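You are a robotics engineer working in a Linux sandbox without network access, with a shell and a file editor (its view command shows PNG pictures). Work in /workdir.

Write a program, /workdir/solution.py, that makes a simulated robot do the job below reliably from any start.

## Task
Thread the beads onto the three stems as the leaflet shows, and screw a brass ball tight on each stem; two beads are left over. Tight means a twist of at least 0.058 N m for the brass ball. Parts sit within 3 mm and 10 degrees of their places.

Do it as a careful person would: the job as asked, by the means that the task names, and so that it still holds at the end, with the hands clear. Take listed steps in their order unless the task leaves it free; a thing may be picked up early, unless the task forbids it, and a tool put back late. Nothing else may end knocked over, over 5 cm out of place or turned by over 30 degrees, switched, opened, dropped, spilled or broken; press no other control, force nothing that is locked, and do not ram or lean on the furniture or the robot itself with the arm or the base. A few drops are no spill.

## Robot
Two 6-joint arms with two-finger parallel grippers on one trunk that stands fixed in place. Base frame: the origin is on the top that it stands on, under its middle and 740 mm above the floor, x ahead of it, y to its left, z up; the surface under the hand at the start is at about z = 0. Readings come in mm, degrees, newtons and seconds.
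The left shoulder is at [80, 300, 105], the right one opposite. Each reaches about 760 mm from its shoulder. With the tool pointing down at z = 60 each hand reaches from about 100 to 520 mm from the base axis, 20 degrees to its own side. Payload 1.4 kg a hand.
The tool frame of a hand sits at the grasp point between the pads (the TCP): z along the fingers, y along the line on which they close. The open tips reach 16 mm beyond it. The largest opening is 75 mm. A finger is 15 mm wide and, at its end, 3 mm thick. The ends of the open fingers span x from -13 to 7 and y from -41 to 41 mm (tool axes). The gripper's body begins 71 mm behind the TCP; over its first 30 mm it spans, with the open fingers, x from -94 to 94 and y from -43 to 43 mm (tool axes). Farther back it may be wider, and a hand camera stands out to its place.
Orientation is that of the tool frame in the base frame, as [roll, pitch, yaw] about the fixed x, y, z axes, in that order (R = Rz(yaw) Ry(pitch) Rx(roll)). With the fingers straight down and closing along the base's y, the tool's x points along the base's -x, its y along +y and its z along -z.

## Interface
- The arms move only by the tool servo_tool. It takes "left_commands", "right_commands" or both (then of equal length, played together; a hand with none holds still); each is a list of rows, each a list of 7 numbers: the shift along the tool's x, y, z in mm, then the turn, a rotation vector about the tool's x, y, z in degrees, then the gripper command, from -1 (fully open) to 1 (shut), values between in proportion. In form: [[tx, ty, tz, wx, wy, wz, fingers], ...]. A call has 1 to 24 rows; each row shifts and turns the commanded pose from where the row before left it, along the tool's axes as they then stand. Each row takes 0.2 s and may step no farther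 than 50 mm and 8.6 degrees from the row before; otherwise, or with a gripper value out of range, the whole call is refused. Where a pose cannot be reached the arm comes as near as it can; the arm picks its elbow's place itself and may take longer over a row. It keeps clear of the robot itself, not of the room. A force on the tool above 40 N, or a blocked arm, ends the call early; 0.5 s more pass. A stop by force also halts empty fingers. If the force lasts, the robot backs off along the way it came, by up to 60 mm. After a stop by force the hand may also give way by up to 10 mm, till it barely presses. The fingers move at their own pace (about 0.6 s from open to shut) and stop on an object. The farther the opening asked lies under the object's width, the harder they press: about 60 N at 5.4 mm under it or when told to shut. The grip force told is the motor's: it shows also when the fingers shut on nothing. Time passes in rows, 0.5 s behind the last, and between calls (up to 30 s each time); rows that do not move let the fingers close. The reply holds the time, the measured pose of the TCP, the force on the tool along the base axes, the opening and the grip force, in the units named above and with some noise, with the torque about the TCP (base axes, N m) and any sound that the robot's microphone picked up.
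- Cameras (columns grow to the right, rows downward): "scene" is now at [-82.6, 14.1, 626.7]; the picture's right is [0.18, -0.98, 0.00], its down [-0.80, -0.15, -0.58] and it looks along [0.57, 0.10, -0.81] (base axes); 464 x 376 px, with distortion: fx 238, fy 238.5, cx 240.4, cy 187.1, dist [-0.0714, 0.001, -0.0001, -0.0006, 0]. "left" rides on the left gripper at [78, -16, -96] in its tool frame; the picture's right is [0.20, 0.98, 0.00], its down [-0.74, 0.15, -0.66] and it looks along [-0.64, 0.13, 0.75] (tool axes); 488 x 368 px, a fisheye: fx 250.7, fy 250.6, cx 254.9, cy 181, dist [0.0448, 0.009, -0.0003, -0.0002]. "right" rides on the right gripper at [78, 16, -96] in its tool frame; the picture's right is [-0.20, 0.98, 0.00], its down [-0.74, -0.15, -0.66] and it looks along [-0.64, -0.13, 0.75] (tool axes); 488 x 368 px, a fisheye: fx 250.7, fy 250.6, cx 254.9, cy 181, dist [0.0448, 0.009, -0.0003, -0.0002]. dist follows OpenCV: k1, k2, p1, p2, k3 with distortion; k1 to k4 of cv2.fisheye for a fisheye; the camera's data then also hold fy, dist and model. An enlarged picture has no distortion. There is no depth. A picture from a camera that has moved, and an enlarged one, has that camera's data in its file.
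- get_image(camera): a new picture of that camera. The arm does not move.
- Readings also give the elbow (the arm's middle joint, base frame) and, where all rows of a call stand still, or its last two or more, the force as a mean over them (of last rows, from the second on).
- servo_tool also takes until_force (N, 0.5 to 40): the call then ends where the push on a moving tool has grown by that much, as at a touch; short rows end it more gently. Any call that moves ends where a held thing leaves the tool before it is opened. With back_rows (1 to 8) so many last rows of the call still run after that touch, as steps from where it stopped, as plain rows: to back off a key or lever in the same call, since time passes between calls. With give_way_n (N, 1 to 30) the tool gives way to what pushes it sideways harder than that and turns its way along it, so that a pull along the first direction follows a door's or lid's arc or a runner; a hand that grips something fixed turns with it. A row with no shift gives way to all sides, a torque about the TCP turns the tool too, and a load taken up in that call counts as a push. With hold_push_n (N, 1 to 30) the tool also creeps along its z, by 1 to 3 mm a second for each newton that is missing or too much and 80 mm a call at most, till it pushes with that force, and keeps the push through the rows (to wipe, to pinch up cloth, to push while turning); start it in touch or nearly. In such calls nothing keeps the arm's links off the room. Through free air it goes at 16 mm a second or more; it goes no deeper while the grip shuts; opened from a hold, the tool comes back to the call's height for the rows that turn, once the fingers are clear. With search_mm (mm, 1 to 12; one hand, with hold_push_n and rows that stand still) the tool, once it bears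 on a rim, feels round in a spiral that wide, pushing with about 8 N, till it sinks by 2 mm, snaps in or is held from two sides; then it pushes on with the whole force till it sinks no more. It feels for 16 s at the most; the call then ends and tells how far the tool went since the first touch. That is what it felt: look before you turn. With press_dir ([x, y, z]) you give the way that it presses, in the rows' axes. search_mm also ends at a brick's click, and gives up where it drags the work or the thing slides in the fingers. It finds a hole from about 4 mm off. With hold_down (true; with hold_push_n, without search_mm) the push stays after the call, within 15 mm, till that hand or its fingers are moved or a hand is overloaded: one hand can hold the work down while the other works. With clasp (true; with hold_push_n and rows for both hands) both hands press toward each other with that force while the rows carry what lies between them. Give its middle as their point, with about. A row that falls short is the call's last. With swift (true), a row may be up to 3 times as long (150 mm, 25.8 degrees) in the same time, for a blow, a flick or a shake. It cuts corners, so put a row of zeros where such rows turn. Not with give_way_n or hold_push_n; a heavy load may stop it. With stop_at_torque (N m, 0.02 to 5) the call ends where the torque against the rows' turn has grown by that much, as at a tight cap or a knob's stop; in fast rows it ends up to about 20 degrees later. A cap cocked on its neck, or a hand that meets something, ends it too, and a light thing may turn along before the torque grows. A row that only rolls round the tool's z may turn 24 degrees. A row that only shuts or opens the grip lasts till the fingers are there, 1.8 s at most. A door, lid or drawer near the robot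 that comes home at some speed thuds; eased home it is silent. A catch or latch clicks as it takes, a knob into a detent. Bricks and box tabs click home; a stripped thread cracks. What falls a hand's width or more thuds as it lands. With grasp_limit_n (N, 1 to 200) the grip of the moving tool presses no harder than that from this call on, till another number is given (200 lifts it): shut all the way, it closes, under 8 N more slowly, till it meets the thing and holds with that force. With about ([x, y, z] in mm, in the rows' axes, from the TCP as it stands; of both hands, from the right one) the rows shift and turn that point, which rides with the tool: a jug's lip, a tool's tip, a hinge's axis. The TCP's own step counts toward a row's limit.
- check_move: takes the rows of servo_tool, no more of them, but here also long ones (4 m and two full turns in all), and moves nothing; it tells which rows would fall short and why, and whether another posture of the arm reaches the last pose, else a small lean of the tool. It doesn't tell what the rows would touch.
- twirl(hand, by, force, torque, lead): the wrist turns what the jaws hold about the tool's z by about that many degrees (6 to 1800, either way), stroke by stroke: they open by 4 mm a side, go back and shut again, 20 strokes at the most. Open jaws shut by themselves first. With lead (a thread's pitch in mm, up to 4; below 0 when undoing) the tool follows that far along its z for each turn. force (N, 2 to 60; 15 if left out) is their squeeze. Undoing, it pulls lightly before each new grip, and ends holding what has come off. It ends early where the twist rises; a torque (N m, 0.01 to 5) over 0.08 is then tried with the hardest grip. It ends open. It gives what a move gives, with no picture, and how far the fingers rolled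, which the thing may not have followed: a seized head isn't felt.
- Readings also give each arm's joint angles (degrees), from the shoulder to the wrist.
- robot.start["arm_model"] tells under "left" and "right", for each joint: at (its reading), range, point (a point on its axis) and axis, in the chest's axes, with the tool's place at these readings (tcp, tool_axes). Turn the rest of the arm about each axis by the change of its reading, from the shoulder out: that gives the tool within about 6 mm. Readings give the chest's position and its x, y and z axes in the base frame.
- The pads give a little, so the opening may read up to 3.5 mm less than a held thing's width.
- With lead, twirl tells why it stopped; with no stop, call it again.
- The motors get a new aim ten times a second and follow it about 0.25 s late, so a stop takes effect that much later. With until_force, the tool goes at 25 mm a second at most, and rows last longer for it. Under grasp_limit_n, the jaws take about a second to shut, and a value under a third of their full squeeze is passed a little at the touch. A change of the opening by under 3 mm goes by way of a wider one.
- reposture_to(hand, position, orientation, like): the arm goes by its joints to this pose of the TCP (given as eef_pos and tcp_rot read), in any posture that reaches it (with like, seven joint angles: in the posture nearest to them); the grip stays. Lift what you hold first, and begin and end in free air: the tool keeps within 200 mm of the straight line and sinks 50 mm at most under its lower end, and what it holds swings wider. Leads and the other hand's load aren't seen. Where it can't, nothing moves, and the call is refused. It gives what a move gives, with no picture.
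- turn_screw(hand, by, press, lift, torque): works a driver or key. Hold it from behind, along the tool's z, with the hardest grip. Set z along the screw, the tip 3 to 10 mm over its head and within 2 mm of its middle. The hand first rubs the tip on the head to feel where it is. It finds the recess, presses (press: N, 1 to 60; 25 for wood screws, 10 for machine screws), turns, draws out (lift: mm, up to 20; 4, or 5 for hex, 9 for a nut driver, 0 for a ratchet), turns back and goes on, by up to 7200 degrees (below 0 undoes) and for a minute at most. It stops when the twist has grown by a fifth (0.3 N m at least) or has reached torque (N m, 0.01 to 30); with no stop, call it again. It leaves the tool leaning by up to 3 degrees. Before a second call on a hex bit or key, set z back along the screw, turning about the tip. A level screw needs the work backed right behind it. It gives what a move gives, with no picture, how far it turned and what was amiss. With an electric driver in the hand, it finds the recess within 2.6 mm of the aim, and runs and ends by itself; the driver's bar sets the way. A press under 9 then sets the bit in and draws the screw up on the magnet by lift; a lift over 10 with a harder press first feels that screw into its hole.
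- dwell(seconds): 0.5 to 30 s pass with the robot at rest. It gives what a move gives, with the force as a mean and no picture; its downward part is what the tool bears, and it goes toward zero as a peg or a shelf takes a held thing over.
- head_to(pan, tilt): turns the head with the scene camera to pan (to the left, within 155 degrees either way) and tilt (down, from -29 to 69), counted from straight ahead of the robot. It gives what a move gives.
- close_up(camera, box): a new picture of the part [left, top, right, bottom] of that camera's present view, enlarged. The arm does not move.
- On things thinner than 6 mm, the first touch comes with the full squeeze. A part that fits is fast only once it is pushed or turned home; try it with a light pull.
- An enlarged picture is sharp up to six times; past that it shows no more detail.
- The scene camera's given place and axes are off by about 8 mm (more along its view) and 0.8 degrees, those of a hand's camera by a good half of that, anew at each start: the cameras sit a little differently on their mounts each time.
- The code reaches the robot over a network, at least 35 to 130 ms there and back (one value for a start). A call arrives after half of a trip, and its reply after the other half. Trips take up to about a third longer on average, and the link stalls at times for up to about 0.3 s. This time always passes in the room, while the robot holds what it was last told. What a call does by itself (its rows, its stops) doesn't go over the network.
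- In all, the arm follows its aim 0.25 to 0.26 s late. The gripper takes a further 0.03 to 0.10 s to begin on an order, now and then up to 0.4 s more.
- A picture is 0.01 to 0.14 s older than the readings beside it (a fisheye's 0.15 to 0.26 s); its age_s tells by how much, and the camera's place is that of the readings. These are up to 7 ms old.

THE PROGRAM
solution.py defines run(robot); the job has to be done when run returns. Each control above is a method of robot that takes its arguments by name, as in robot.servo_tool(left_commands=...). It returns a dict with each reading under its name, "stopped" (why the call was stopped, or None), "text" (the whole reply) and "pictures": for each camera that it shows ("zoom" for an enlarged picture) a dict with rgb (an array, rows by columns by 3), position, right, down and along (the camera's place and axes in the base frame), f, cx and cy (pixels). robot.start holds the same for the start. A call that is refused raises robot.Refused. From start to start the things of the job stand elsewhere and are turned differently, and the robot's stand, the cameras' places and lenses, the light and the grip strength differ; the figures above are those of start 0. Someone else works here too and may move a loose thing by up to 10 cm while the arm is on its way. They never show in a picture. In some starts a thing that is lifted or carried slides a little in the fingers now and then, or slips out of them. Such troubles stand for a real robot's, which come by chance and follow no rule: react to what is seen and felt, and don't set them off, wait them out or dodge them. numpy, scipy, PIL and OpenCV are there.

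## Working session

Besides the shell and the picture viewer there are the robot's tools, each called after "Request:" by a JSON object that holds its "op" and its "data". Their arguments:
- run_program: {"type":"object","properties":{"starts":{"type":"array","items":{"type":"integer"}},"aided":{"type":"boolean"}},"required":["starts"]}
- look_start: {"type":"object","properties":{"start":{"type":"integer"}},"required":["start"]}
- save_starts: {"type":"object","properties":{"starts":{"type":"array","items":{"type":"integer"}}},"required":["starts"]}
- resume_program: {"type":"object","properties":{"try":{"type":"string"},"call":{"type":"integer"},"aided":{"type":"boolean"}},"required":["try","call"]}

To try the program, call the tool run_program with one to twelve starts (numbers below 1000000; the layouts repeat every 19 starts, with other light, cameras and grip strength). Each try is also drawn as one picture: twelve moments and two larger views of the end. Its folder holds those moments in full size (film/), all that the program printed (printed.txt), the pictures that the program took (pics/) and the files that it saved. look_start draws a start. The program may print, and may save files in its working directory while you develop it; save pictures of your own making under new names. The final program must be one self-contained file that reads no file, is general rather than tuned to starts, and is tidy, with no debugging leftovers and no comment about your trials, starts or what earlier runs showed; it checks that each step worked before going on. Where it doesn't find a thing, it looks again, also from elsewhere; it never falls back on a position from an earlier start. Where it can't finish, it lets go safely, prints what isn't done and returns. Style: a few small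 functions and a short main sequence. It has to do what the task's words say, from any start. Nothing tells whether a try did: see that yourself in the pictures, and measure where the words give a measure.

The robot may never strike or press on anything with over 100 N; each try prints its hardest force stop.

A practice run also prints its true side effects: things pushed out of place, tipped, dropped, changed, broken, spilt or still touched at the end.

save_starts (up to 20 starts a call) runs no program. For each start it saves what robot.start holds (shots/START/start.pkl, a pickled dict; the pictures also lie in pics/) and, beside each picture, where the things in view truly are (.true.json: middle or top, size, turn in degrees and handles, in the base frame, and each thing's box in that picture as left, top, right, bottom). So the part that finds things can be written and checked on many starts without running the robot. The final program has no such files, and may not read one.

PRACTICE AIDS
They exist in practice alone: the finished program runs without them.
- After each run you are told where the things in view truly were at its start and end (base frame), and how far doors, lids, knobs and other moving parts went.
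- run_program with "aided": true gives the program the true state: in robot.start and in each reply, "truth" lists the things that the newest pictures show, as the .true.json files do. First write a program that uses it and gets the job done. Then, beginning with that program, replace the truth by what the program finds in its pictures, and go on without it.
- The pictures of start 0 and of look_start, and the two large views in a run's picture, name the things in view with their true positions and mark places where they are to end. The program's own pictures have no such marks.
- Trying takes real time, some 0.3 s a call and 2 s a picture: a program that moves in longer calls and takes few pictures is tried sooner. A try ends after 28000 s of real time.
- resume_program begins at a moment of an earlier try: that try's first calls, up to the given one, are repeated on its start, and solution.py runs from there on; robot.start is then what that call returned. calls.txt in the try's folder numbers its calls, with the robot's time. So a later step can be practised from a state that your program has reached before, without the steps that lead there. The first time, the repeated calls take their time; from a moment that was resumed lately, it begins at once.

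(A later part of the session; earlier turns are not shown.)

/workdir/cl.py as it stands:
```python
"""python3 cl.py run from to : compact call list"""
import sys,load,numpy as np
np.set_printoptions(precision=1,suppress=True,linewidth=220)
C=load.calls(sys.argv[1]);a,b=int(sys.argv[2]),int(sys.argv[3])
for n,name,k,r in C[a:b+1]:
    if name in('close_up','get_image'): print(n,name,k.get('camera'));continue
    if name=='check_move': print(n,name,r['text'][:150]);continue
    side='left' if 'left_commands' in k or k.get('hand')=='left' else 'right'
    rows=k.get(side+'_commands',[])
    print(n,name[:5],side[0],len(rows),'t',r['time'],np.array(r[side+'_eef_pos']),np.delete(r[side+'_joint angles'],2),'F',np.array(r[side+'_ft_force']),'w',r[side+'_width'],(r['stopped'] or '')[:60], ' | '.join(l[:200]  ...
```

```bash
cd /workdir && cat t_route.py; cat dev/_resume.py | head -30; python3 cl.py runs/032_start221 256 282
```

```text
exec(open('rp.py').read())
run='runs/031_start196';arms,t=state_of(run,'15_0');C=calls(run);a=arms[1]
Q=lambda n:np.array(C[n][3]['right_joint angles'])[JOINTS]
a.q,goal,a.width=Q(595),Q(599),16.6
t.forget(min(t.loose(BALL),key=lambda b:norm(b.centre-[379,68,28])))
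points = np.vstack([hand_points(a.width)[0], PAD_MIDDLE + lathe(arc(16, 16, n=5), 8)])
def raised(q, height):
    tool = a.tool(q)
    tool = shifted(tool, max(height - tool[2, 3], 0) * UP + max(190 - a.reach(tool), 0) * a.outward(tool))
    return np.clip(a.joints_for(tool, q)[0], *(a.limits + [3, -3]).T)
def room(x,y):
    P=apply(a.tool(np.linspace(x,y,40)),points);c=t.clearance(P);i=np.unravel_index(c.argmin(),c.shape);return round(c.min(),1),int(i[0]),points[i[1]].round(),P[i].round()
for h in (0,80,120,160,190,220,260,300):
    f,s=raised(a.q,h),raised(goal,h);print(h,room(a.q,f),room(f,s),room(s,goal))
print(t.leaflet[:3,3],t.base[:3,3])
BLOB="eJzVfAk4Vdsbt0KTZpUmUkrKkHlosI+hlorKGEnGwyHznJAoRYZkiiiaJJklDezTqKRBohSllNIkUknie8/Z65R073Xd5/s/z/d57tM9zl5r79961+/9vb93n30E8cQr23Cxf8QC4sQihnt4uri60m3i1kTweNJ9PeOMi4ZycXnaO9EXC0tLSY9ypNt6mtPptuauLh6LhU3lVJSkZCWEZVXkpOQkhGVkZKVkzagxntau5u4unjBGUkZJhXVUUlpKEf5l/aaMB7H+c3G3hnObwsnZQ+TZ/8r8GuDp4u7mxRoBb0vLsI9y/ieHR/nY23gyFgsrKXAA2rnbu3LO/BO1g4u9s6ewpbOdI92DfUElAK7Auiz72kpK7H+VWSCV2YClf+KkO1q5+MAcGRVp1gFZFWUpgCAnrywFENzt7Ri/x0RZSgEAsoIC/5eRZZ+HGvUrKpygyLDOxPpFkTOmf1CkcfDk+wz4GRQYQUVMWpH6nyxn1K+gyOJ3fo+KDH73j7DAiWQVf4VFjhUnZRnWxlBhkWHtDl70z7gosTdOVkWFNVpOjh0Yawbdw1MYgmLvae/izD63DOusrAVLK7DOQo2w9GVf2VTm50XhHzMJvHyZ/m9w3jUzG8WgW9oIu1o6Swh72juyo6rAur4ChMwsDggMtI1DXPgnYnRf8saZxYkhmm+1HOsH0dwNKuHnFqJtHM1+Qcej8YaxRzNt7ZPgJxmRTXLUNKbtFvY79Igxv/GZPZxzXUTWJeF5Z5Pw8LG/s5s9ntzh9wzlTNra58XBEt23O4VK6BF9eB6HaHpMakHj+pG9z1on/EF59jWIZlv2D6KpYHA/UdL0aZwXx/EYI31qmUQLB3efdKACaHeDWhrNPR2/8LqCAzjmt8TA8X5NXYPpbowvtokK5c/hfQNO+xnwNhxBmq0HHj7292T5PeJENd4gTujpEeP65Q4VjqOcSOdQkUZkHPUOPYKvTxqxYl7JXlbE+P65FIcIvK0RE//MKOoyHL7QFv8RdT1HTDwDE7zEn1Fv42Dn65NtVGAYp6hZTPfz+Mxec3HYx/6edhQAjPDXC9qGFexNhi39lYSssezhH/vD5Lyg/x7m/uN+P/zHODqg+z1lqdUs4pBypSgGNdLS3cncycWG7hjHqko8LNqxXw21pOYQL12PPBi1zA2IzCvE2ru+RFadxNpEeJGRA6+0IKTrMJA30RvFPl+KpkfwusP+0DkLZloF4bn0tF8LYRpxzmgW9A/LY79L+3l1euNfncHoL8fa0vqMNeNg4FwNULqyqMRBSVvDmefOpF4wNXE6sA8b/DyMSfE7wgEO233Bm+DOSX+nFop/7MNbL2Ceuvvi0zj3WSgtUIxzcldOHGL7QNuayZEJzmFLRWqr6RE8lr72P6n3R3QR+bEPSmL3wiTpsjHvEdHaK6X1OkNoIOr9dniA2QMd5rxLcsaRO1ue5YWlzacOhwqt9TZ/mIOI8M3r8tq3Fv6cAGsc5uFob0MlWBj1Q4/gBqnrX4Vw6tNmVuJsHunp4uJo3jc5yZ8wbDkXxFdmwyBtPw6LLDlX3gduuOLztzM1JKnDHJQkByX5E6UXZAVLaFiJxpCihAtyDBINsqyLEsqfgaXpOeMs+yVcuoiVb5DukGIbxb7QGdL/b+cXQ6V/ZjH/ObOY7jgLfsc2wGGGB3YL7icwAidKvnFufOIc9scp5kJVaZxZBhyp98Z5abu3z8m3VlHR/3XYisZZnvrfJhXRN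6l+cuI/JdUAswc63NqzMaZqzdI+42KjPuk4TBGiDsdetuSnrTmGiDCOh2r9Ef7o7OcNsLzVfbKJoUNlUgsnGkY4GotwEWWs/Zk/+IrEtvCRQ59w3YMrNiR+EXd4TaVxkGTjmBlu3r/wEmF08WqAMSAgL6+IEa721p5e7pCtrGLF62FNd6azX474WY8juM3NLSk/qf8Ob7gih5ohVym0oXGcXGT4sVFVae83H/YlDpEf7qi1T3zg8SuKMJTHxsXHGY8kXxUvT69ghiCy4lCZ9/UiFUS+cE6MXPt0Cfuklo4uznackzZlHTI8sGwEIq4JXCw9NiEVka/T9rKWzxo6xBZcj+N49kUihlr7wm/OlDeG37bAb3bWbN5GDLVl/eYoTI3ksbH34KAmC9By5Vb5B4hYZ6Vzry2zG5HTKS1CpEbmQmlDWcvf1sFLVfyIYe6WNvaWjiy4dnRzD3BYh6kleDEMfg8mdR2apwTOETdtHNHNK/8mkBVweYljfrC9Wttu7lu8EDb85oJNB2eM7B9I4hWHmVf1RVnxQcSLQLG5fL7cfwbyBT97NYhkuucJXzlwHAIZ63nBIbALhjJCIaEpNuIwutT3DaNtGg4xO4wuVAX4LYzEcY6kB1NhQKQcjh65EGt7n+gNt7X3YNC30PuE7zrb3Op5MST+MnwePThZ3DgK5EAF9I/wkRXrM0IviW6H8LGqR0Hvrxr4R/hqlUNNVn1GxJWvdMiQcxClgngYG/4X4Vtz9MRFgwpEMLlX1JtZ74bw2SkLBpBa/4+E7/LX23VTdol7eXmxKiMPosUUswExeKnwhWABn87xsRa1lIAzhlN9oyJ+fzEnzznmiDGSHdWOShx3nv76zOBjDzjIaU84fQqBe0Q6YwyiSReyz8YYi2jzqTMxxrGRrWLi60lhsfop4TRDDlYdTm+y4Rp+ZzkuIIwJ7JNs5JzEMQEP8MYFiMFP1Tf8PjPICzsBx2F4/ZOp9XOWrdCMz2DWiM8gwN6hT5x2rbN/hWFMY6//Z3uWyVHdTI6uz0A0darAMmb+7G8YguwL6+BFMoX7lzCa0QoM5Wfba4R9L/GNc+pZ7OVpccq32wu8S94UTDpuwJ3ols7Cv7pQ8vtOqiOhDWP1GhsXIKKG5Yc+X6Zzusd+M4hujIr8gbsagjLjtnQW4yKGOMfpnBkKRtndiW0DWe8No7u7u7h7cDj+mEtg01jhTESUfZjmsWmKI4RMo2BCfvkBRHTujy0IV4tBZL3Kdd/AUmD9x+agNwLXOhGZvcUvaMlWbkTkFeULBVd+QEQp93kzLx1VRGT7z/ImKmnQIrfJf20VBGz5EuF1kQH2iDYnh5E9bJghYs77eEVW2S4JkU1k0dnJWaWIOd7JR189pgAxp9oqLwiL3o2I9w1RK7hTKhFx8S6vWbexBWhkPG+Ed5odImpHqsl8qtzCSr5hHq7u0BhSq2Ev6GSuzf2a4T8QGaJQ8Tg9xgkRMS0rXSfl1yAyqGSbXi7ZjQg/350+WnqpiDjoW679ZO9QRHpNECBuLeKBgnPDcvHRy3xItU12eFviUSYiZU/PG2elfxQR1g46yzPy6xFhvlpd3yRFChG35b7w3rZuBp1UpK8q29WCiDS5y/5HLkcj8sQwuY8FvdASuC8bNm2XmzQiomo6HT/RIa60hAlOP5JtELHXO+5Ewl54MSzYbvzm816UUWDjDme5C3rQ8cpt8xB5wL1swkTGVURsF986R797FSIdnWf4hp+5C4OFlj70bINas8Anx2qxiAgiN8VtsXVLE0ekkvuQNTyN4Iu05ilOX2iShsqaYq+e5TkrhUiedrtPc5W2ILLEODNceeNbACfv87KsgoHIhK6i4ud+WojwbBrHXXHXCZGu5u1XRx8wRERg7czQOtGniFy/tXNH/v5riBBeV2h04Yk2ItWmuj4e+rWaMkLseLcnYtz6dERc2PH87nWuKYg8vTBUWuWGJSK2bArWW+JKQgz2dPl/Xr8aULq1PREgTyHC5vvBHvFrcxBJd3eOeXEYzmO183gpOfEmIrTvv1/4XToCkauF1nsfOSyOCFJjW4DKqTy4aPy6hG+oFRH3T34LFZg2FnDXbBhvPiwWEUm3zt1piO6BYF0S81BjNiLC6iXDXHTqGkQYbPE0jkwwRsTMhwtieu5soHaAxZO85dE43uX2GDfzLiKKAle4NB4rRqSZTpf4tvDziLTs2T/LZFwUItWrTmZP1ga46y81TorICkaE5XbTlLOuUP91bhmqfLuZj0h9LT+PO3nZiNA75OspbN2GyMhnIrpTbbcj8uTxKZfnHXdD5L3HR/bPurMVEbv85Wc/bt4McWwNNOjMqEaEmXD9sguRoxDpfr6iJil+NCL9T7y1nirviIjhZ7331BR4UzvA5rdlPocn/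jjeEY4U7iABfXAvSRGH7j2AFN6h+5Ex9HUSUu0JGH7kId0DEYt5T9x4dWMnIkTmVotwDYeNnm9QXZ1ctxGR4559r0ox4Qd28ZTbfO4AlqbWvzHPvjIMEa6iuxO8KqF79bv8jRYgVIyIELRTWyRsKNTPpzX6CWfcEek2wvfGvXW5iHCa7pL7VcMbkR7CXr3jI4GBypOluTYWOVALYOdlwmTM7+7VmCeoloq3se9djPsdLyIyxt9Kj5aaggjBXTrOpfzpiNC1Frmdv8kDkSPEN5wsRhmIEGpmdphemYgI9c8NVlphZxGpK0VcOrnaBRFXY78sLQoGxSlhrPi8PV0eCOOr8PBmnAlk4JqnRQfOgk645rwUHp8FDDS4oUm/PFkZEcvNMjKT77sAwo27Q26t6QVfr7D9kP8JG4pCbD2RU6DyUuXUFczvcAPMkyUpVLwfPA2hcF+wgJXsQNZO33TrESkYSzN1NsyHWT13+CQzwPbSXgYu2zLtFiI87L1ElmsZIcKh1WmEWNghiO4nwVPBhsCB7Uamme++QINiOXL3OpPDF2C10x6M/tG7Gql+sdTdxG3WjMgVFq3uhuoySPWF47eRuUtPItXe6Jx7NPX3qKyB97gVo/4qtQNsHSzaivUkpRbn5RM3zO8X9pgnxUtxvLVXYdyrtFktkilv8mE1RAYKnXIgugIRwRAY2/7EMQ3O/Mxv1zdpyF3NkYum2g71RKTNrsYNMrNg38JGPTu6jTEXEd57Dkia20FWGNXWqb47DotUixxXMs1dH1I/DC1Z6zYbEQIrjeaVXOFDxGj/U1yvXw5BxCSN5TU2scLsBbD1O/qBGdbBN2uwnpyWw3kZ2on5Pb6K4smZhpM43kePY9zfwFru/OK4MivPEJh6bWzDk6BwRJhcDO1Z5QqeYtFowXNVDV9hB0Z/i00UhgoTE/9sTvFdmB7sIWwwUfg+IkTH+ng79kLg5xxxLpiiXAViEJ1qWbka/O3sFeu4TBIhxII9STT5lxdR2T1p/yUrSvdSFGLXndncWL+XC2AdnGlJ6UnXuC4qLw9Mt6P4bTbPnMMTPU68gzDubbcRERCcE/NaD9TagmZztFzeHRHrVbqUahRUQGra3CMatkJabz8yO2exDGiOz55Ce5n7c6DqpYlqLHx+GZEycRmSq31PwJKWJq3/oAlUHJniyX8/GYodoepy4WIpsH1MFJl+ZMNjikLsennKgV13Sr4Xb6P0u+txGdbB5D2UnqTSeXFe2gphfqPHmCfyD3G8HdoxbjlBROwxnD7iXi5UD0/h6GtrvQ9DvJf5OJ3hiwCJ5KsrOSsG4GwbErsSPaCd1b+7WFLdFHrJtbvrD4SnjUUEvwFzj7U6aJdS0/yJPPeeIEJuvAC/fO8EWFLh+dqFB+KoBbDr/E4mVS/n6YfiuuP8Guu3ngnWwZYyrCf6zzl5+Qbze+RMzJPOozjecscxbp8lkCfy4XeUq0CX4jVeXTKcDqsNntlkWqhLItJB3j+oq3ER7Hb8OX3G+f2IXKPntvvJdlu4aNwQ8trD08AR6cQ5Nnkg9BPCNqZaHvuISG6JNPfy2hJqAWx/siEV13mbQlwv3bypujNlswzW7/MnsA76dWM9sRtF5aV050LMb4UhmCesrWDFu7hnFcY9BxT2u8L+cwIrXRHx+pmAQ21+FiIK974Zc0Ea7EbFmRrXTj4d8N72W/SEhsC2n2w4P9sxjgeRvoXuh07xWSAif+meI7kb1yPCTfht+hj/ydQC2L5qdzz2J+VJVJ3/mi5J1cu5lYG47phaYf0+UI11sOsQ1hP7gzgvrwzH/JbdiHnCb4DjbbUf4yah7n5eNSd4fRMk+jXGrZny3iBiD0fMeCmcCptsohAtNOraS0ScF06vnlcUBbvtuDnZTPs6NBAXb367NQZModuO8sJKk/XUAlh+8KixAfZVi52xP+HP4tR5b6pe+mfW4rrzXRbr99l1WAeVzmI94XuJ8/Lsc8zvRFnMk1YmFe9S70oKt8IakP/P7f4jDd9A/Q4OcRzFmwaFJW9Wc8PzQuip81PGK+eqg8IaXveMfjJZDahYWyGwUmAayIxocU9u3gdKhdg+9sMw7Afvn6R81cbqEMqfPLp0Ctf5jIu4XtbcxnWnbjnW7xSC0kGHirtYTx4zcV6iBZjfGxZhnoySxPGOsaZwj1oHaX1PKXLxCwvwAc51vm0ac0AMj82Is7cOToA080Sfr2dnwtrWjnIKMAa7lRA3Qf/CiLnUDrD9d+YU7GMXpGA/GKKPfRXzHPYnhYa4zic3UfWS64oErjuqn7B+L3+KdVCajvXk0Rucl3XmmN/C59k8EexpeIzjnaJL4VaLBDzlo7++2GMDg/c7D6lMGgeJF3ZJpdtD3wjUBdo7vkooWUMjxcW/fKGsB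NU35AhQ/vth01LKx6oPfUH5QbL5GPZV68spf3LF7xKu86tccb1EZbjuONCwfgfJUDpolUnDepJci/NyuBPmd9U+zJNxYjjeR0owbmkIzaXlqpGzKudDZL8Q/FP5ZyAiOo7fSN0Blm2XJHXbI7+JWgC736lLxH2D9Xbsv7VUsI9lemE/SEzDvirJmPInOT5HcJ3PX4brZRgXrjt2y7F+v36FdfDmdKwnyl+ovNwkl0Px+/HqhxRPyr0ycLz1tlG4Bb4LI8L34sww44QliFQ+eWp7a9QjGByx8KJNeCa1AHafFi5A9Ttl8eepviHs4xDKfwsYzMc+9sgw7AdNvlK+Ss3qGeVPXr2Npeq8nMZNXC9jzHDdaXhO6bdFXhvWQQt1rCfD9lJ5uTxaGvN7QyHFk7H2C3G8V5+icH/cDZ4qKZs4/cWOF3qY5E5nhc8W1AJY/aXrFXHcp3Vzs/udfTzNB6m+4casm5T/NpuzEvvYU06UH3Q4Ho19FfM65U9WGnrhOl9zkKqX4rO4qLpzXfY61u9dWVgH91lQepLzlsB5yatI8fvjTgHMk+NncLxzpmDcHWCnQ4ZefFjNxU9ndfnclvZOnHuOqx6evDpktDqiSW/8eBYx3yGaoV6U+vJWbtYdqa23Zof1ItoGpvjBsoXHEW058XqSzkIz9j1G1ifvcT9vkEUMcft5xssnaJb2OYgmte9DuGz7Yzij3enbFhsvwxkVq1weqRbAGa8eM/9aYcw6Y1Xajm4a+8Yf5yN+fBstgodBd7SB963cLT084IpWlo6OcaG/7k2Q76egh8vioVznOKuOCpV4gMhHDAHlic2QTO8LMzzTdx+lRDdvz97XGw5LI6L1Q8PeyA/doKO2Lyd8u+6DiBtSYSIB9G5qXx+ZapludlFFRPKI9Fk9B2Hce1EJmy1DuhFtqO5hm60jNw7wQUyfT9hDASn7NuU9fMe21Sg9SJQfSFrH10D/PB0U5Gn+I0MdfSDE9+QXms/v+yPyeYzhmhnfexH5MUnirn/0JESUdsbVq5+AvNtd3FPSMdoGkYcvFm5cMg5q2OEkUTGTfeCHSs++3386ANzmFgfB5EyexYg2SWPipl1vCxFz7qqp2tLjwW2+9dOd3HgLytvXtAdnC1rA9HSM4PGMC+5BNGGRR35yomAKXta/2yse0Y6IWgPNdwGXTCGjxbqlGFG8rNu/Nb9uCR0/MzXUPQfawd3CRpXLJhRARk95+SN6P6SJvZLgmJoM6NW3+WhqvhCaDhkkIWBv/wBS2/tkr/a259DzanwYf+rlOhFEyGRtnJXKcEdlP2L1K40eXQXlr03YKiMM5sFVz7rnvAzEqOKrucSnQCFEXopoMvhiUwRKFJZz8wSr7qTdHr3u4jMl0MF1sguNWf5zZ5T5fIeALSAsHWI2fFngh0Lflr2+fhGCrjB/ePqrBYjiAxu3GhThg/GH3sWO6EBkyvUt7ZVroa1weGB2SPWcEyIZU3cXdP6AC4eKBshkfN6MCOkRYY7vUiMRObPxofKGZhloPY9opm3kLocuwdaJZqzfigh9X3pFzg8/EIQlK4afNF+NyMtrzDao60DfkPnwZt40M2irj+vvnKYhC+YpoPby20ntUHJ3T+MuGP0AvI6X4Gs5pg60VNYtfITCWvBM664XFxwN1kIkn4tvTLL6J6ygrHg7KmDccqMQcbpNPaRdBkpX1sk3d+fL34ES8JSn7FPOJkSEl+jIVg8FczzF8br+PlVQEJrmzqi7ryZDB8BVMFMgC+yrrtzHzYXr2hC53HlpR2CnA9Tn4glGZ+0XI4J5c0vVj0/QUih9e6CtsRsk6brk+XPS7WBx3M6d9jfk4UfE3ArjIQcmg5nxOBQ31OkNcNJ2ROnMV42liLSeI7zWuBVKoNKZqCEXTagPU9k8qVYwpOJNHHmAcc8BI5Yf7TR+7KIvUEU9RVW3qUER9lgeslD3qi8il5lc1q1nMBA5N2XZqOps8Kgbb7+VU38Ka1v6WUJ833WgrM2dXUWB5wCu4sHxTZ60AETkkJ9corohaqcVd5fv+GiPyFs8tUE+PVBcQtuevrnx4S3r1tqiFNd62HaFzBVLdffCAoIUtb7uat4A7lfjc/C8jJmIkN/MWyB4fg+1Ayx+N7XyYZ64q+F4V9Io3KHiT0H5h6YytvpCxdrzNLjDfgW4iGGiq758E7BDpLDf88YhlyE95NP2nVldAsKxqisg6IhoFPi4eY2JFTxg+pRGmglvXngZESmPZ9yyyB+HyF3E5CuvtstBnXdptXUUAoMRs2yHm8wpUZB3iyWalTY9YF2q4lXm3+ABg1l8Q1P2Obia4IiVkToHlRG51mAkU3alGLUAdl4+rsP8LhXFPFFRpuK9rtgH47aGbupIl8OJI0csEckfEGG/O7gJk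fPSd7laisEYDY8Zo4QkIFPRjoyFgY6vYceXrz3QtggaNmK+TNFjU/Dol9N3kWm9FxB5ao9J2LajIkA817vq98OA1vuT1X2zdRYgUs/S1mWPAXTveiLGCwuLwBgumGoiwnVRH2C8e95zzWsoIre1ftm0ZlEaRSFKTzpxXtroUvyOjTqJeRJCp+LduckT49aANja4ZcTi4XMmgApZFD2+SIBoLN29fvQcg1uQYRXvwzf7zUPEZtP0i0Uu2Yiwn0+/vv8FNPa+Rv7zKkNnQ7CSuLJj96eDY6lZXB0fCN3NssD7RpqrQcRXzr77Zs5pSGLa7aNr+NUtQQPqIhU+1N9DZZ/au14IJGiispdrXxl5v6RuCVE6uEiV0hPTq+E4L9ucKX7f+7IO8+SJKRVvi2dDMW4agNvqsnYmXzCofoDX2knbpPMRYTfuiE6xALRn+mHDEz6W3EOkomFnquPXfcCciu9TdoiOgQV0TXxBs4NGy3Fl8OntE44gciNZaK5uqAcWN+3d3jki4P5QFPOB0LE8RErdu+R1RBvSbPE74/S2yAik+jmoSea9chVFIZZ+H9SPwDoosBLrSXESzsvuWorf2pNiMU8io3C817dwcIPY797BG7veHzTHT5TGvbcOLDUSDTTm9gSijzK19uRD0HrtuTrn6oIKULPd728mVjiBNfWnezP2mkEVWrK1et7EnYKgXeOWCcy9DhFZrzhXbfn5NlTWcdw98NaeCdB2mAhac7kBEcZZidcXyhxmL4Bdd3TLNmP9tlqBdVB0PdYTfXOclxItmN8Bwpgn1yJxvKd85+C+gYgdzTslQ0mwr2pTCt/vOWGDiA0MvdebFoLbjsqpWvlKYDRo94fNYyW6oGnfVqB3q0MEAk+7en3ozpcqMLgs+4fBGWgyVh5eG8h8poUI7Y9yWoZakJwra+ivJo9/BkQI/qD1I+oMRSF2vdRPxHXnwy1Kv7epNWAdPHgd68msrTgvVSU5/E7FPCl+iOPtMw7jToNmLFh5u0Fz7njgiXeHrMlaUZBI6en7tD44s+4YP3mXw7qRZDVObZhaJQRr7vs6g8A26K8d96tY568DQyv1vPgTz8ONiDB9M9W81+ojIlWjQ1eFnhgJ3FbROJ4ynHqKg6rzrFtnrHqZNbGHqjtnnFso/XZ/64Z1cGkb1hMVBU5ezuHwu5TiyeghCMd7QQLGveYHIoJsdkituWgHpq7qwh7DdzGITEw83fhSYSIix0YYrTl48AoiLO5fal3BzQCbINp9qzwAskufmW0VyA2SLTbsTcn076MQudRhySRPXj6k2uOiFM9/6jy1ALY/iVuI6/wKK6pe9syai+vOrAuUflsuV6J0MH3SN6wn/udwXqpcx/w+LId5MjwGx7u1HONuk0dEz9jbSxJcAcrDaZGJitfXQCHLDPcpPQZG5mqLXfNOCW1EXsk9PknXDUhVyG0St3QMyHF6XdjdOlWgfubO+mye3DpEWB5R7jqYfYOiENtXrX2E/UncdarOLzRUpOrlTtlwXHcWvMH6vewU1sHDl7Ge0LNxXkaKUvyW5JqBeXLsFo73AmWM2yMMER3xrh+3TAPBqArZ0y6SuR6R9zdP9dWqA6XKSuPNzrsGJeJMwVCztxfB8Cbyjx27P8sQ8Fj4zbstBL3cBvPEHFE6ZcbZfvBg+3Tsq2zdsT9pGoLrfK89VS+dTk+j6k69w3Gs3zsysQ5q5GI9oU3DebmygeK3ukYOxZNy/nlUvMt8RmPcjtDztx+vKzX5EI3IQ8JC1bzBhwC3ddnqo7eh4ypcH7Y54DD4U//n4cK1dqDLrl3FBxvmQDdNP62/9VYI/nSJ7WPvzaL84GTxRuyr2l0of1KxogrX+XNiuF66PcN1p0wT6/fmGkoH+S1mUnoSqiRD5eW2kKUUv5e/WIh5MnsljvedZRRunudjEXGXWe+mV6cLajZW9NM2GXDRh0pjbYj0SYiUn+oT8f4xuOOclENyMWsEERFx2nBn5238CSvLf2+ISqZ87JixRZQf3Oa6Dvuq8ufYn6iNpep8ZPciXC8zD+K6M+IV1u+YGVgHH8zBerL+KM7LtV8xvyNuYJ4cv4bj/SyLwh1Y/xoR5V+Fc9p8QIViHA5b3JSBTjkWJUWfz98Jvtqu1YvnBNhyq1Kv8npzfEuI3TcY6GD/bauGfWwBk/KDxsmt2FfV6FH+pKiXgeu8/2dcL1OjOHWHB+t3WzbWQeFPlJ4EvHyJ81L6Cub3uU2YJ6xPxdjxzmrBuMUEEHEpJjHh5X0gp+POgxo2iougdQk5ZhX9HFTB0jfr5Nv2s9QCWP3OUPehuG9IzqX89+uJHB/bfhj7wXIDyleN8ufF/uTsHVznJ6dR9fLu9G5cd3R0sH57NVE6OMPiFdYT34U4L4N3YX5PysM8k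bbH8S56jXHbgIPcEbKhuj0LzJxCDNMkSncqFB+pph2xxxrxw4msPo3cQfU7x3iaqL7BxGc39t+F5Rwf24b9oEcv5aumlT3A/qRIB9f5wKW4Xs5+jOvOruGUfntcdMc6WNqE9WSSDM7L3bqY31pPMU+eROF4PynHuA9BZTzg36RUfRW8sE9mxpktxB1qB1j9ZfPVy1Sflv4pF/c7D2qpvkEoSQL7b/dQ7GOl67Ef9B+BfdVoD8qfFNxYg+t8jjuul5M1qLozMdaA0u9DUwooHRTTLsF6Mn83zsvSV5jfOwMxT54k43hfmYRxs5429Dl/IqQ6T5F1r4LxnrpLwdTJ/67FG/MYMefwnDE//kwQ0YxclhZro3hE07diJPa4ycM7IeuPiWZ2IeKJWWR2s8Ql1vyPsC1rthe9nkFjtHFOhbLOuCvcREwh47xLKtu9YeKkaW0diuvgVHJrJsWsb4R38g9k32d9TNH9qjBh0pMM1qk6fj1I9HmNFz2C19PSypF6epPHytKD3ufhlNbeQ/nltdBchqRtoc/0+NTnuSKPi49edHoF4WdA8OGfE36N02wSmT/u9oMBvjHxb5/E/e0GUASvlYulu81veM9vVYgGHQqKmibie+poX7ylyTqnvg/FT0zgwz8n9MFbV1C8amrL7ziC/u/gHe5It7R1pHv+hrhFV14F3KPH6NaCCSIz+iDZVhI6OeOkG8V/zuGfE36OY256m05WOdb/XYRbe9k//w0xN+sBwV9oRUfE60jumozItwJzXYqzoCQ9G2HydvYuX8Q0TNXpOCT4AD/s3Huj5u2JEEQ4L+isVWt8jIgtWmO9NpTGI+ZE0X0rTr5LpcYFOC/c1poDfcGzEYRGzjKoP2+nfNY659aAaCHX5giEuWwYDFqviGEenpbWmzlfIYgY5kJ9+4X9mKR131ubEJUbWVslVyAiwCmDviohBzqSqoNep7vf9XtsO8Cx+O65TatYE65mXjgZx7I4qUTdux2Ipt133LLL6yRPhh8AK2D/bJOPTjhrwvfYoTsg2TSZg4476/6vJ539ZLC7i5ezze/Qe87auawtRkSo51fvF6HNoEq6ORGT3HL7P5DuU9bht0KNhWR7gePNM6CUYjMDcxaq9oMesdZPsGBrIkj5VPN5unR2cJRsp7y7gmir+zyg/++hD9tCd3R08YEXVpbu7nTHfoH3Wf1N8zswQuKoZEYJ9I4hRR+9sjbV90O/xSFxMf2AD2tCnr7Q5DswgX/T643F1f3Qh6Tzoold0Lhv0Y2usBiazL7CAeOFC0EFV/wX9Lw+DHtPepzDqiFcXL8B/16VWmAKbWnaTImUAA3Qd++DFm0tgmv6AU+bLbpm/INjrAkXLo2RhhX4m6dfLV7/qB9wr+K79VsbwAsFTDQ6+GRNDwt4dlHXmKuIZsx+MDNpkMC53ek2cRF8Ni5eIOeS1i7O9N8D3313c3vmLUTsp3+4MDkHSm7kqYt+riOO9MO/X9/rxha+izDhR/xVRTfoXDz3XFro79HaD39ki+SSDEGovx7C5YKysnIs/CM9eb2TEM1M4tfXPv41ftZoKECOXhB7g/6x//YpMnbLSUQcOezRrrqEC+wLyjO7N/tuP+xHDm/dvKMjhTXhm7GOaxEiR3Y3GjaaN/T7hpM1bSLdqtQPEXP0PIparKtZ2LukvVJSEE2L9mvcv8buYDaE9ZUAay+rfjHvTb5tOI711NX4gvx4pia01oWO+h5zpPvhCRllMXylSgtrQvy7rLFQ+l2c87gvH8nptz77H72HBPjcEOkiM3v+3pTXrAnNyx7y7UE03f+E2xZw/8n0d8KlW65Cp5ofJ8NzqXQPNKg2L443aBf3Q5N/iNzo5w660vp2d53LiUJE7lX8wPTOLu23up0zGsboantC6/qdW3KqXyRLwlwX2z4MRTTDPt8++veoV7JQ/8GRbiNHwxdQQlJ1pzd/iQLjv/34mYljz9zuhyZVx9LZWFWbNSH93bnvNxCxsePMx4nixv1Wt520OsMreQKRxs1fTLjL7Vmxzrn/Yc28n0+QDxK1Pgu1XX/UvVF3HCKuQCsmEZ968ABQYMek4dPaVd73Q7PZ5LRAVtgi1oRQvnnykojcyWV6c0p+Zr9xO0SV5ycwoPzs+PBa76BoFWuCxMeHd58gmoXIf4g1azQVb9ofyPlnheQeBPL63h4uc8kZEbtqK8rNlfsLeYij2zaJZ0NZE1LnWStBb2w5YtbZmlQnxPxNT3Y1PlHLirsLFVR45m7Xph+sCU7W8lYi/7GCOrixUPv1R91jouH3Th566YI2HX7EDaR0+ZhVE9OPJeTu8nD+80uXsUBY5G6zFAHNWL53+Gniaj/UexlST0QWxSDS5vHT5wdz6llXeNtTEpwAxTPov6DW/8uM7LJYM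/GrMSIOp6bJWe6VAtsivLhh/GaDfqgPH9bOEQ2SZE3wfZO9D/o9T5Th1OhD74faf5PLKdMv0lCE9D1PcC9JYy0zf8U860ugI5/+S0aa/SVDfiiV5n4Wgk5WSP7B1yY9RIRnTn+g1qPWLyMTJ8/Y3Wj0kDXh+ZMdntCp2/YE8T2TWtEPdfj1GLX0aGjibOJnTumcEcZCvWJE9s5boCOh/yUjib+MdbeqRUxpHSL3KOuVOr6QhY60XvB0L9ebfqj3rLyb5doynQVCM6fQAuqkrnDQqiw9t36oDzyoXRrtGYOI9WO7a9KivFhX+BKu+v4ooplM+w91nk6PGOnB+naFvbMdx+lSrOmviH/77XZE8xX5NnyzYt7vV/5zAk19xPSzWo/pA3VvNOWgXyv+lyuBBBklx5q2629I/0/wg12r9vHUDghfY6a+Qdf71QPCl2d/m4g5OPjLHxWlseEzvjC+/lvgMoYTpuRoDhz3aQGpsW0JAwJfqv0fgGtGBTZy/Yp7v5JEpo0Mi+z68QG6uCyPl5mZqxF5sXlGh1rZGoCv2ZAszmNJJUD1iAOTbSpHI/ISElw199hkRHxQMBv1orYR4Du2DO/tVaAS4EOYsNDbWZWgqSk3HOdHPIeZs5JkC87YI5rSCl6NJq3Bwt9YzcWG//e16R92wCOvJW3jBt6BdoApoRDcsPJY+YA78B9qE6JJSwkGUTuw8q924MXnnlTu4dcQWV+VFHroRwkimxxysx8UgNB52Hfe8j/AQ+1AzQrdpK6xIYh8t899gcwxUYis622RY45zEVPS20mlsUKD2oGXxSXGliQdkbZm21aoPfNGxKvtNtPII+GIhsxpbs/f0QYHf3ZThUUf+IPQHQ91k5hlV00GjL6MWPKKXclCA0b/P7h1gD/dTrgP/EHojse9hEkyU28OCH/+oi6XAFe1AeFTDarFoOATTQbDg7h+5/8fNWxvLCGxLBxKkvazprfnwQ5eHTV6xIRx9xHNdcy8Eo1T+G8obF/9SFSiHXq41nbjES8klyMie8lhj2xhhGi2IgFFJ0KGU+OucvOp7Q0yQGT2nptxabe3wISQEbNtt2QimkJOOvlxdNDgdkBbUZaL62/5/0874Drx4hTD1IGV31boPlej+ZIBd0AhiII1uMLl3kzj+k/8dymZLTtp2cEB4dOZx3JX9Tb+b+qu1qqQoD7wByGergEfro1w+TRw9Pcu2uX0QX9A+DL/Bf7invxGrn/W/0MK0yZGT18GJezFVfFnrG96FK43bWxs5Ee07YmBh73r8ZOyF72/K161moTIghlODoGLWX9M5OCpjyJBDESztF9XQws+i+9n5u65KTQdTnO0gNbe9aMIZs72p7VVVSKaWEWR2f6Rgyxhcs3bhLn+lkDk04DNSzKcehFZazRmtf63DkS27Dyk/PoetELbD6fcjhBZRsEvjXovFzh9ByLfv3j/ultyGlSE5P1FftHnodkjHz3ir8BfzXmbcs0rVDobEQVtFTyawWMR8bRX7IHu/JeINn+dbN3w1EHugIzH2L7w+5evvOU+ghVmGyBs76uim0anIzJOP+Y4/b4rwE+rrzRM6qDg3zUyawubfxPaloX1JyacXwIG4q26anPzG4D/SmKtf+pSbCCeei/gbluBiFN1hsVijzVgpvtI4VunJyOaaHR+13iVQarPpEs+XFx/r/9qKaNL9wsXABdKi6SGiDoigkkz2es3TALgbzNiZgypo+AXaJ02OnmPBofl/RzKWN/xaD3Roys1PwfI8yq+VNQ9BJPnLf83ke5Z0ChnDlF15g0EtgltSk76Brs095OtyLHZg6y+Y+KnMH/x33awClR4a8HkRNkBS5i9rkjKq61r/jcKtN49GO/AX92AIp+/fqPTXhGKiBabzAsdKBssZqJP3YIxNaBA4j7vdprNoSL7ym6K+vRh+8Eerbb6nLupAZH3bY2MjD80AHyNZJPRE/AXZGsqfqyyV5qAyNPDTq50vLcREe87exdcGLEL0RRX+T/Yd31wFZi2fKIOrQ/8/vx/XrBedJmqJ8DnZkbIzZJD5M03CjLzkRPAl3pkuLZ6KoYvWD9sywsvgN/+0YvHLAmR1fOqXXOOVAL8xc/Tsi2tqXEPslYplZWD+sScuuLbZt8B8M8+OVtlIA7wGw+bJq38uzrxN/DVsj70IdBgW0eXylXhvlcYAxJo4qI5Y4ZXrv/fEEgnoKGR629bGKJY6aZEyX6wPWm9pblPzVl/lKc+at3tx6qsvzl0oFdFnurAiGT73rXZQRZwuFNArfKVB0iRggjTaFYuwN/na+A3i4ZT+MkGh12fbiEi1euOQ6yyKiJOd0l0C1/pgBZGMlZESnOQKawZ48zFNcjW0aWmgLb2uuOAceeX8LuRWnPsf9M6akjWBnH9p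5bddcEWjRlpAzofJve9GuMek2n/m5Zd3cyUyfWT+WZ/tYSGM6+GMYlYRF4Z5fS2U/gVIt6++OHkvTQG0YIEI9PET7bh2qtVZpNkowfU2bda1WQN609KXO44+yD5JKJZe+9Vf9+lTFHn3fQAWq3CEURk2Cs75iRUIOKJj+fzDAPo5eZ2qwxruTLI4qX8kP2HPHbhe25/3N882VTUWZ6LyMUrDQS2nkpCxCU78fb2vUUA34gxSmBlEQX/0to3s8q1riCypNjkxrrMy8DxnfzqxUdHAPyGpBMGQ6lPb4jIJekJy7ZeghPXlVbox4OlKnGtfyiWCpk02+GL7R7TQcJXLPET7gN/EN4zSGlGYqne5AG9p/XKzofd16IGJNAUDGtQ8BclNgf1I1D/JTSmKId953sBaq274qXY0E1AIOPEyG8zSmAJ/PFDWl4fp4ghZbp5h/I41pdmeswjshMuICLOLkUqzVUU3I9qvS/fojBs3ky+WButc0bkzoQDcglKPHCFA8Zi9h3C4H4a7lqIxA0yBxaZ0dL+iUBNOraujFhQOMb1MQ9zCpGqfM9Dsb1ba1kEkg83m9xAwaIO5/2aUKbSne6VLSgI8Jd7vqvy/sEeV6Y01UJyuGInUlUWqS6UUKdzHkjoRjQgwtBg20HuwLz8OIs+8Pun7wPnMFX+GRMQoTvhrLNNbxTUynI5zeLQqQB/wvd2rlOUgBJB9zuEW6Y/ZqE5pv05dAUi3e7vWNQacwzgd/MFVLZMopb5/tprizSmKSKC32/gflSXxLrCnDfLcxMAyZCS07qBg4y+kNjMtH4E+mMHMgzGnZjfAqbnutJsbq1aVCZfWjUkuGEJ+M+9Yu3eGvhPHlCHH3AmvEFli+6p734dRSKaTdGLiaNDqb+EqKr4iHvjtBfzkOoC6zvbHSpDf9+BIU0ug715teVWI9ffp/Cl3hrNaynbQPnE4wo2Pt+KiPqa72Ka8dEAX3NK6Bs56i49ce8zvaaMMR/0cIPFCXtFePFmV3Tu3UY3gK/cvHY3qsLuX0ZdXakNlrlTb/3cH9OWQpMj81bcY5YH9F6CWclhswYL3+wC7e8JRJ48sL77/qgo0MOwk57q8rxQCNKZqve2RwD8zRobfPDfxyMueFVuao01ReRVjekzx3RNhKhuyNsQ7gRdgk3QCNnDBbnYOlyadJaLADOY9nL+pLaXrL9cpL48cP9UOkv/T6xYfGew/L9c18j1zyWMceGN9xIdd0CU11pnStxC5MUL2ybx64GyBOWKpTQR76gl7LS9PjNFLRIOl66euNHoBIDNCyxTTx0FS8hXqL5wKgAvoTfkfVYFtGcmy/fxHtH+gsjQMXpnrGxUYAm9ObGdFwaZA0tWVXL9A4H8m8RjJg9jPfnR46e/S0ELkfs2vXzNWL8d4O/nTV3djv8O6YHLnd9pAtAl74tmxJOadwHo96Parg9hmTZLHs9KR+IYfvf1S7YOCYjwe7ag+316ESIPvFhg6lfFBwT64f+gkXuQ5k12t4IF1z8IaHZAJ5d5LaSvUKeyVcoFVDZ9yqOp/NvMAH7d5KXapnw4fdmHS39NKP24RET9DcoD+IvlVCwUmqn0nW57TODjuWq0rKigozfhgtPv6cu1oWGQBJIV1+XiGkCBvuzif1hwHxHxRW3n1vKJIOK4wOmCsbmrIQe2TjUJMV9FLeH46Ic6VvlDEeFWPWLxo9sGEOtOPcs4LXNEM98Yb9exEj8eGN/4Oayl8jZrRyc126/8jAhH4Y4Tn8VHwxIMrYR4ogZpIhQmor4E6p/CYW5XFvQUQQ1oPU8+WuwoDh26vWH8bM0ogH8yMUPxgwn+ZK7Qi+/IFkU4bCabOlJ7D8A/ezFQUocA+Nu/DKd7HOcQaNP+iTP5Ebl34aIFuwVNEJH0kCsioXUH8P/HQf6bzwcJf35y5j/xf10N3yqr4mcAP9fDeknMa0RcfHXO0n7tSIAf6WejqnuCin7GXa3tZ8KhIl18piztsqoUgB4/v6S1+Q6ibYpbnLOkuRTD/zp7HW+KESIC75yRKLgMypyxfVdD8FgQWrFvE4ftsBok/4U9jNMGIlDUjYRbvN4gjvIvvWvUrkMOaBJ2mxOXIVrwjEVp1ydTDTzBOfxzQulHryX+78w2IBp98ssSU406nAPx1V+q7wSg0oJqBRGP5iucHOihcsDUepAKJDm54J92wC2HtDFYbQdXaTWR2q+dhYi8FY8fXliUATtQKnO3Xaqdgp8bK7s65BXwK08y8szo2LkQ60YuX/59fgBf6/NlG3UrvAMfDQofKTWB66hd5S9q/ByRueZDWhZda4Yd+HRJInjrIOHPEZP+J/7nzphek5BHwHV9mYlHyuRhG6r2cmXlLQb4N88dDW+9S8Ev6fCTSRqnhshrQcUv0mISY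b3G5UOjQk1Agcj58h3vwjH8G+WlS1vnIOLYl0ObplsD486v+OaqpAIVeG7ng++yxwYJf8IRDxpFILrX/y/P7nrGSf0fqJEnEQ=="

def restore(robot):
    import zlib
    def full(x):
        if isinstance(x,tuple) and len(x)==2 and isinstance(x[0],str) and x[0]=='__a': return np.array(x[1])
        if isinstance(x,dict): return {k:full(v) for k,v in x.items()}
        if isinstance(x,(list,tuple)): return type(x)(full(v) for v in x)
        return x
    start,last,S,first=full(pickle.loads(zlib.decompress(base64.b64decode(BLOB))))
    for c,p in start['pictures'].items(): p['rgb']=np.zeros((376,464,3) if c=='scene' else (368,488,3),np.uint8)
    robot.start=start;robot.n=S['n'];arms=[Arm(robot,s) for s in ('left','right')]
    for a,d in zip(arms,S['arms']):
        a.read(last)
        for k,v in d.items(): setattr(a,k,v)
        a.held=a.held and Thing(*a.held)
    t=Table(S['table']['base'],S['table']['leaflet'])
    for k,v in S['table'].items(): setattr(t,k,v)
    t.stacks=[[Thing(*x) for x in s] for s in S['stacks']];t.sightings=[[Thing(*x) for x in s] for s in S['sightings']]
    W['table']=t;W['base0']=first
    return arms,t
256 servo r 1 t 415.6 [313.6 -47.9 149.2] [ 47.6  10.9  87.   64.4 102.9  27.8] F [-4.1 -3.5 -1.5] w 28.2  
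257 servo r 9 t 418.0 [313.  -47.7 184.2] [ 47.7  12.3  77.2  72.7 102.9  27.7] F [-5.1 -6.5 -6.4] w 28.2  
258 close_up right
259 check_move every row is in reach
260 servo r 1 t 420.5 [313.1 -48.1 184.2] [ 47.6  12.3  77.1  72.9 102.9  27.7] F [-4.7 -6.1 -6.2] w 30.3  
261 repos r 0 t 421.3 [313.  -48.1 184.4] [ 47.6  12.3  77.2  72.8 102.9  27.7] F [-0.7 -1.2 -0.3] w 30.3  
262 servo r 5 t 423.2 [366.5  11.3 318.9] [ 47.6  27.5  28.   84.  102.7  28. ] F [-4.  -5.7 -6.2] w 30.3  
263 servo r 11 t 426.1 [277.5 126.2  96.9] [ 60.9  55.4  28.6  85.3  79.3 -18.8] F [1.9 2.2 2.3] w 30.3  
264 servo r 10 t 428.7 [310.  185.5  80.6] [ 61.   50.2  44.6  57.7  79.1 -19.5] F [ 8.4 12.6  2.1] w 30.3  
265 close_up right
266 check_move every row is in reach
267 servo r 7 t 431.7 [307.3 188.5  84. ] [ 61.   52.7  39.2  61.8  77.1 -23.7] F [ -7.9 -14.6  -5.1] w 30.3  
268 servo r 10 t 434.3 [307.1 197.9  42.2] [ 61.6  53.6  47.   52.8  77.2 -23.2] F [1.1 0.4 3.5] w 30.3  
269 servo r 4 t 435.7 [306.9 197.2  49.6] [ 61.5  53.6  45.5  54.3  77.1 -23.2] F [-1.5 -5.4 -4.1] w 30.3  
270 servo r 4 t 437.1 [307.2 198.5  46.8] [ 61.6  53.8  45.7  53.9  77.2 -23.2] F [1.6 0.5 2.9] w 30.3  
271 servo r 4 t 438.5 [305.9 197.2  43.6] [ 61.6  54.1  45.7  54.2  77.3 -23.1] F [ 0.7 -0.2  2.2] w 30.3  
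272 servo r 4 t 439.9 [305.9 196.8  37.9] [ 61.7  54.7  45.7  54.1  77.5 -23.1] F [ 0.5 -2.9  2.7] w 30.3  
273 servo r 1 t 441.6 [306.1 197.3  35.1] [ 61.7  54.7  46.4  53.3  77.5 -23.1] F [-2.4 -6.   1.6] w 15.8  
274 servo r 12 t 444.6 [306.4 188.2  85.4] [ 61.1  52.5  39.3  61.9  77.1 -23.6] F [-0.5  0.3 -4.7] w 15.8  
275 close_up right
276 repos r 0 t 446.3 [305.4 188.2  84.6] [ 61.3  52.5  39.3  62.   77.2 -23.6] F [0.9 2.1 0.6] w 15.8  
277 repos r 0 t 447.4 [305.  188.4  84.5] [ 61.3  52.5  39.3  62.   77.2 -23.6] F [ 0.1 -0.4  0.7] w 15.8  
278 servo r 3 t 448.8 [275.5 136.2  94.9] [ 61.2  55.7  28.6  83.6  77.2 -21.1] F [ -7.4 -11.5  -4.2] w 15.8  
279 servo r 24 t 454.4 [ 332.4 -529.9  295.8] [-40.2  12.8  50.9  85.6  90.1   0.7] F [ 5.7 -3.7  6.9] w 15.8  
280 servo r 4 t 455.8 [ 225.9 -580.9  321.8] [-59.1   5.3  54.3  85.6  91.5   3.4] F [ 3.  -4.6  7.3] w 15.8  
281 servo r 10 t 458.4 [ 197.2 -529.5  221.5] [-58.8  -6.   87.8  78.2  91.5   3.8] F [ 1.  -5.5  4.5] w 15.8  
282 get_image scene
```

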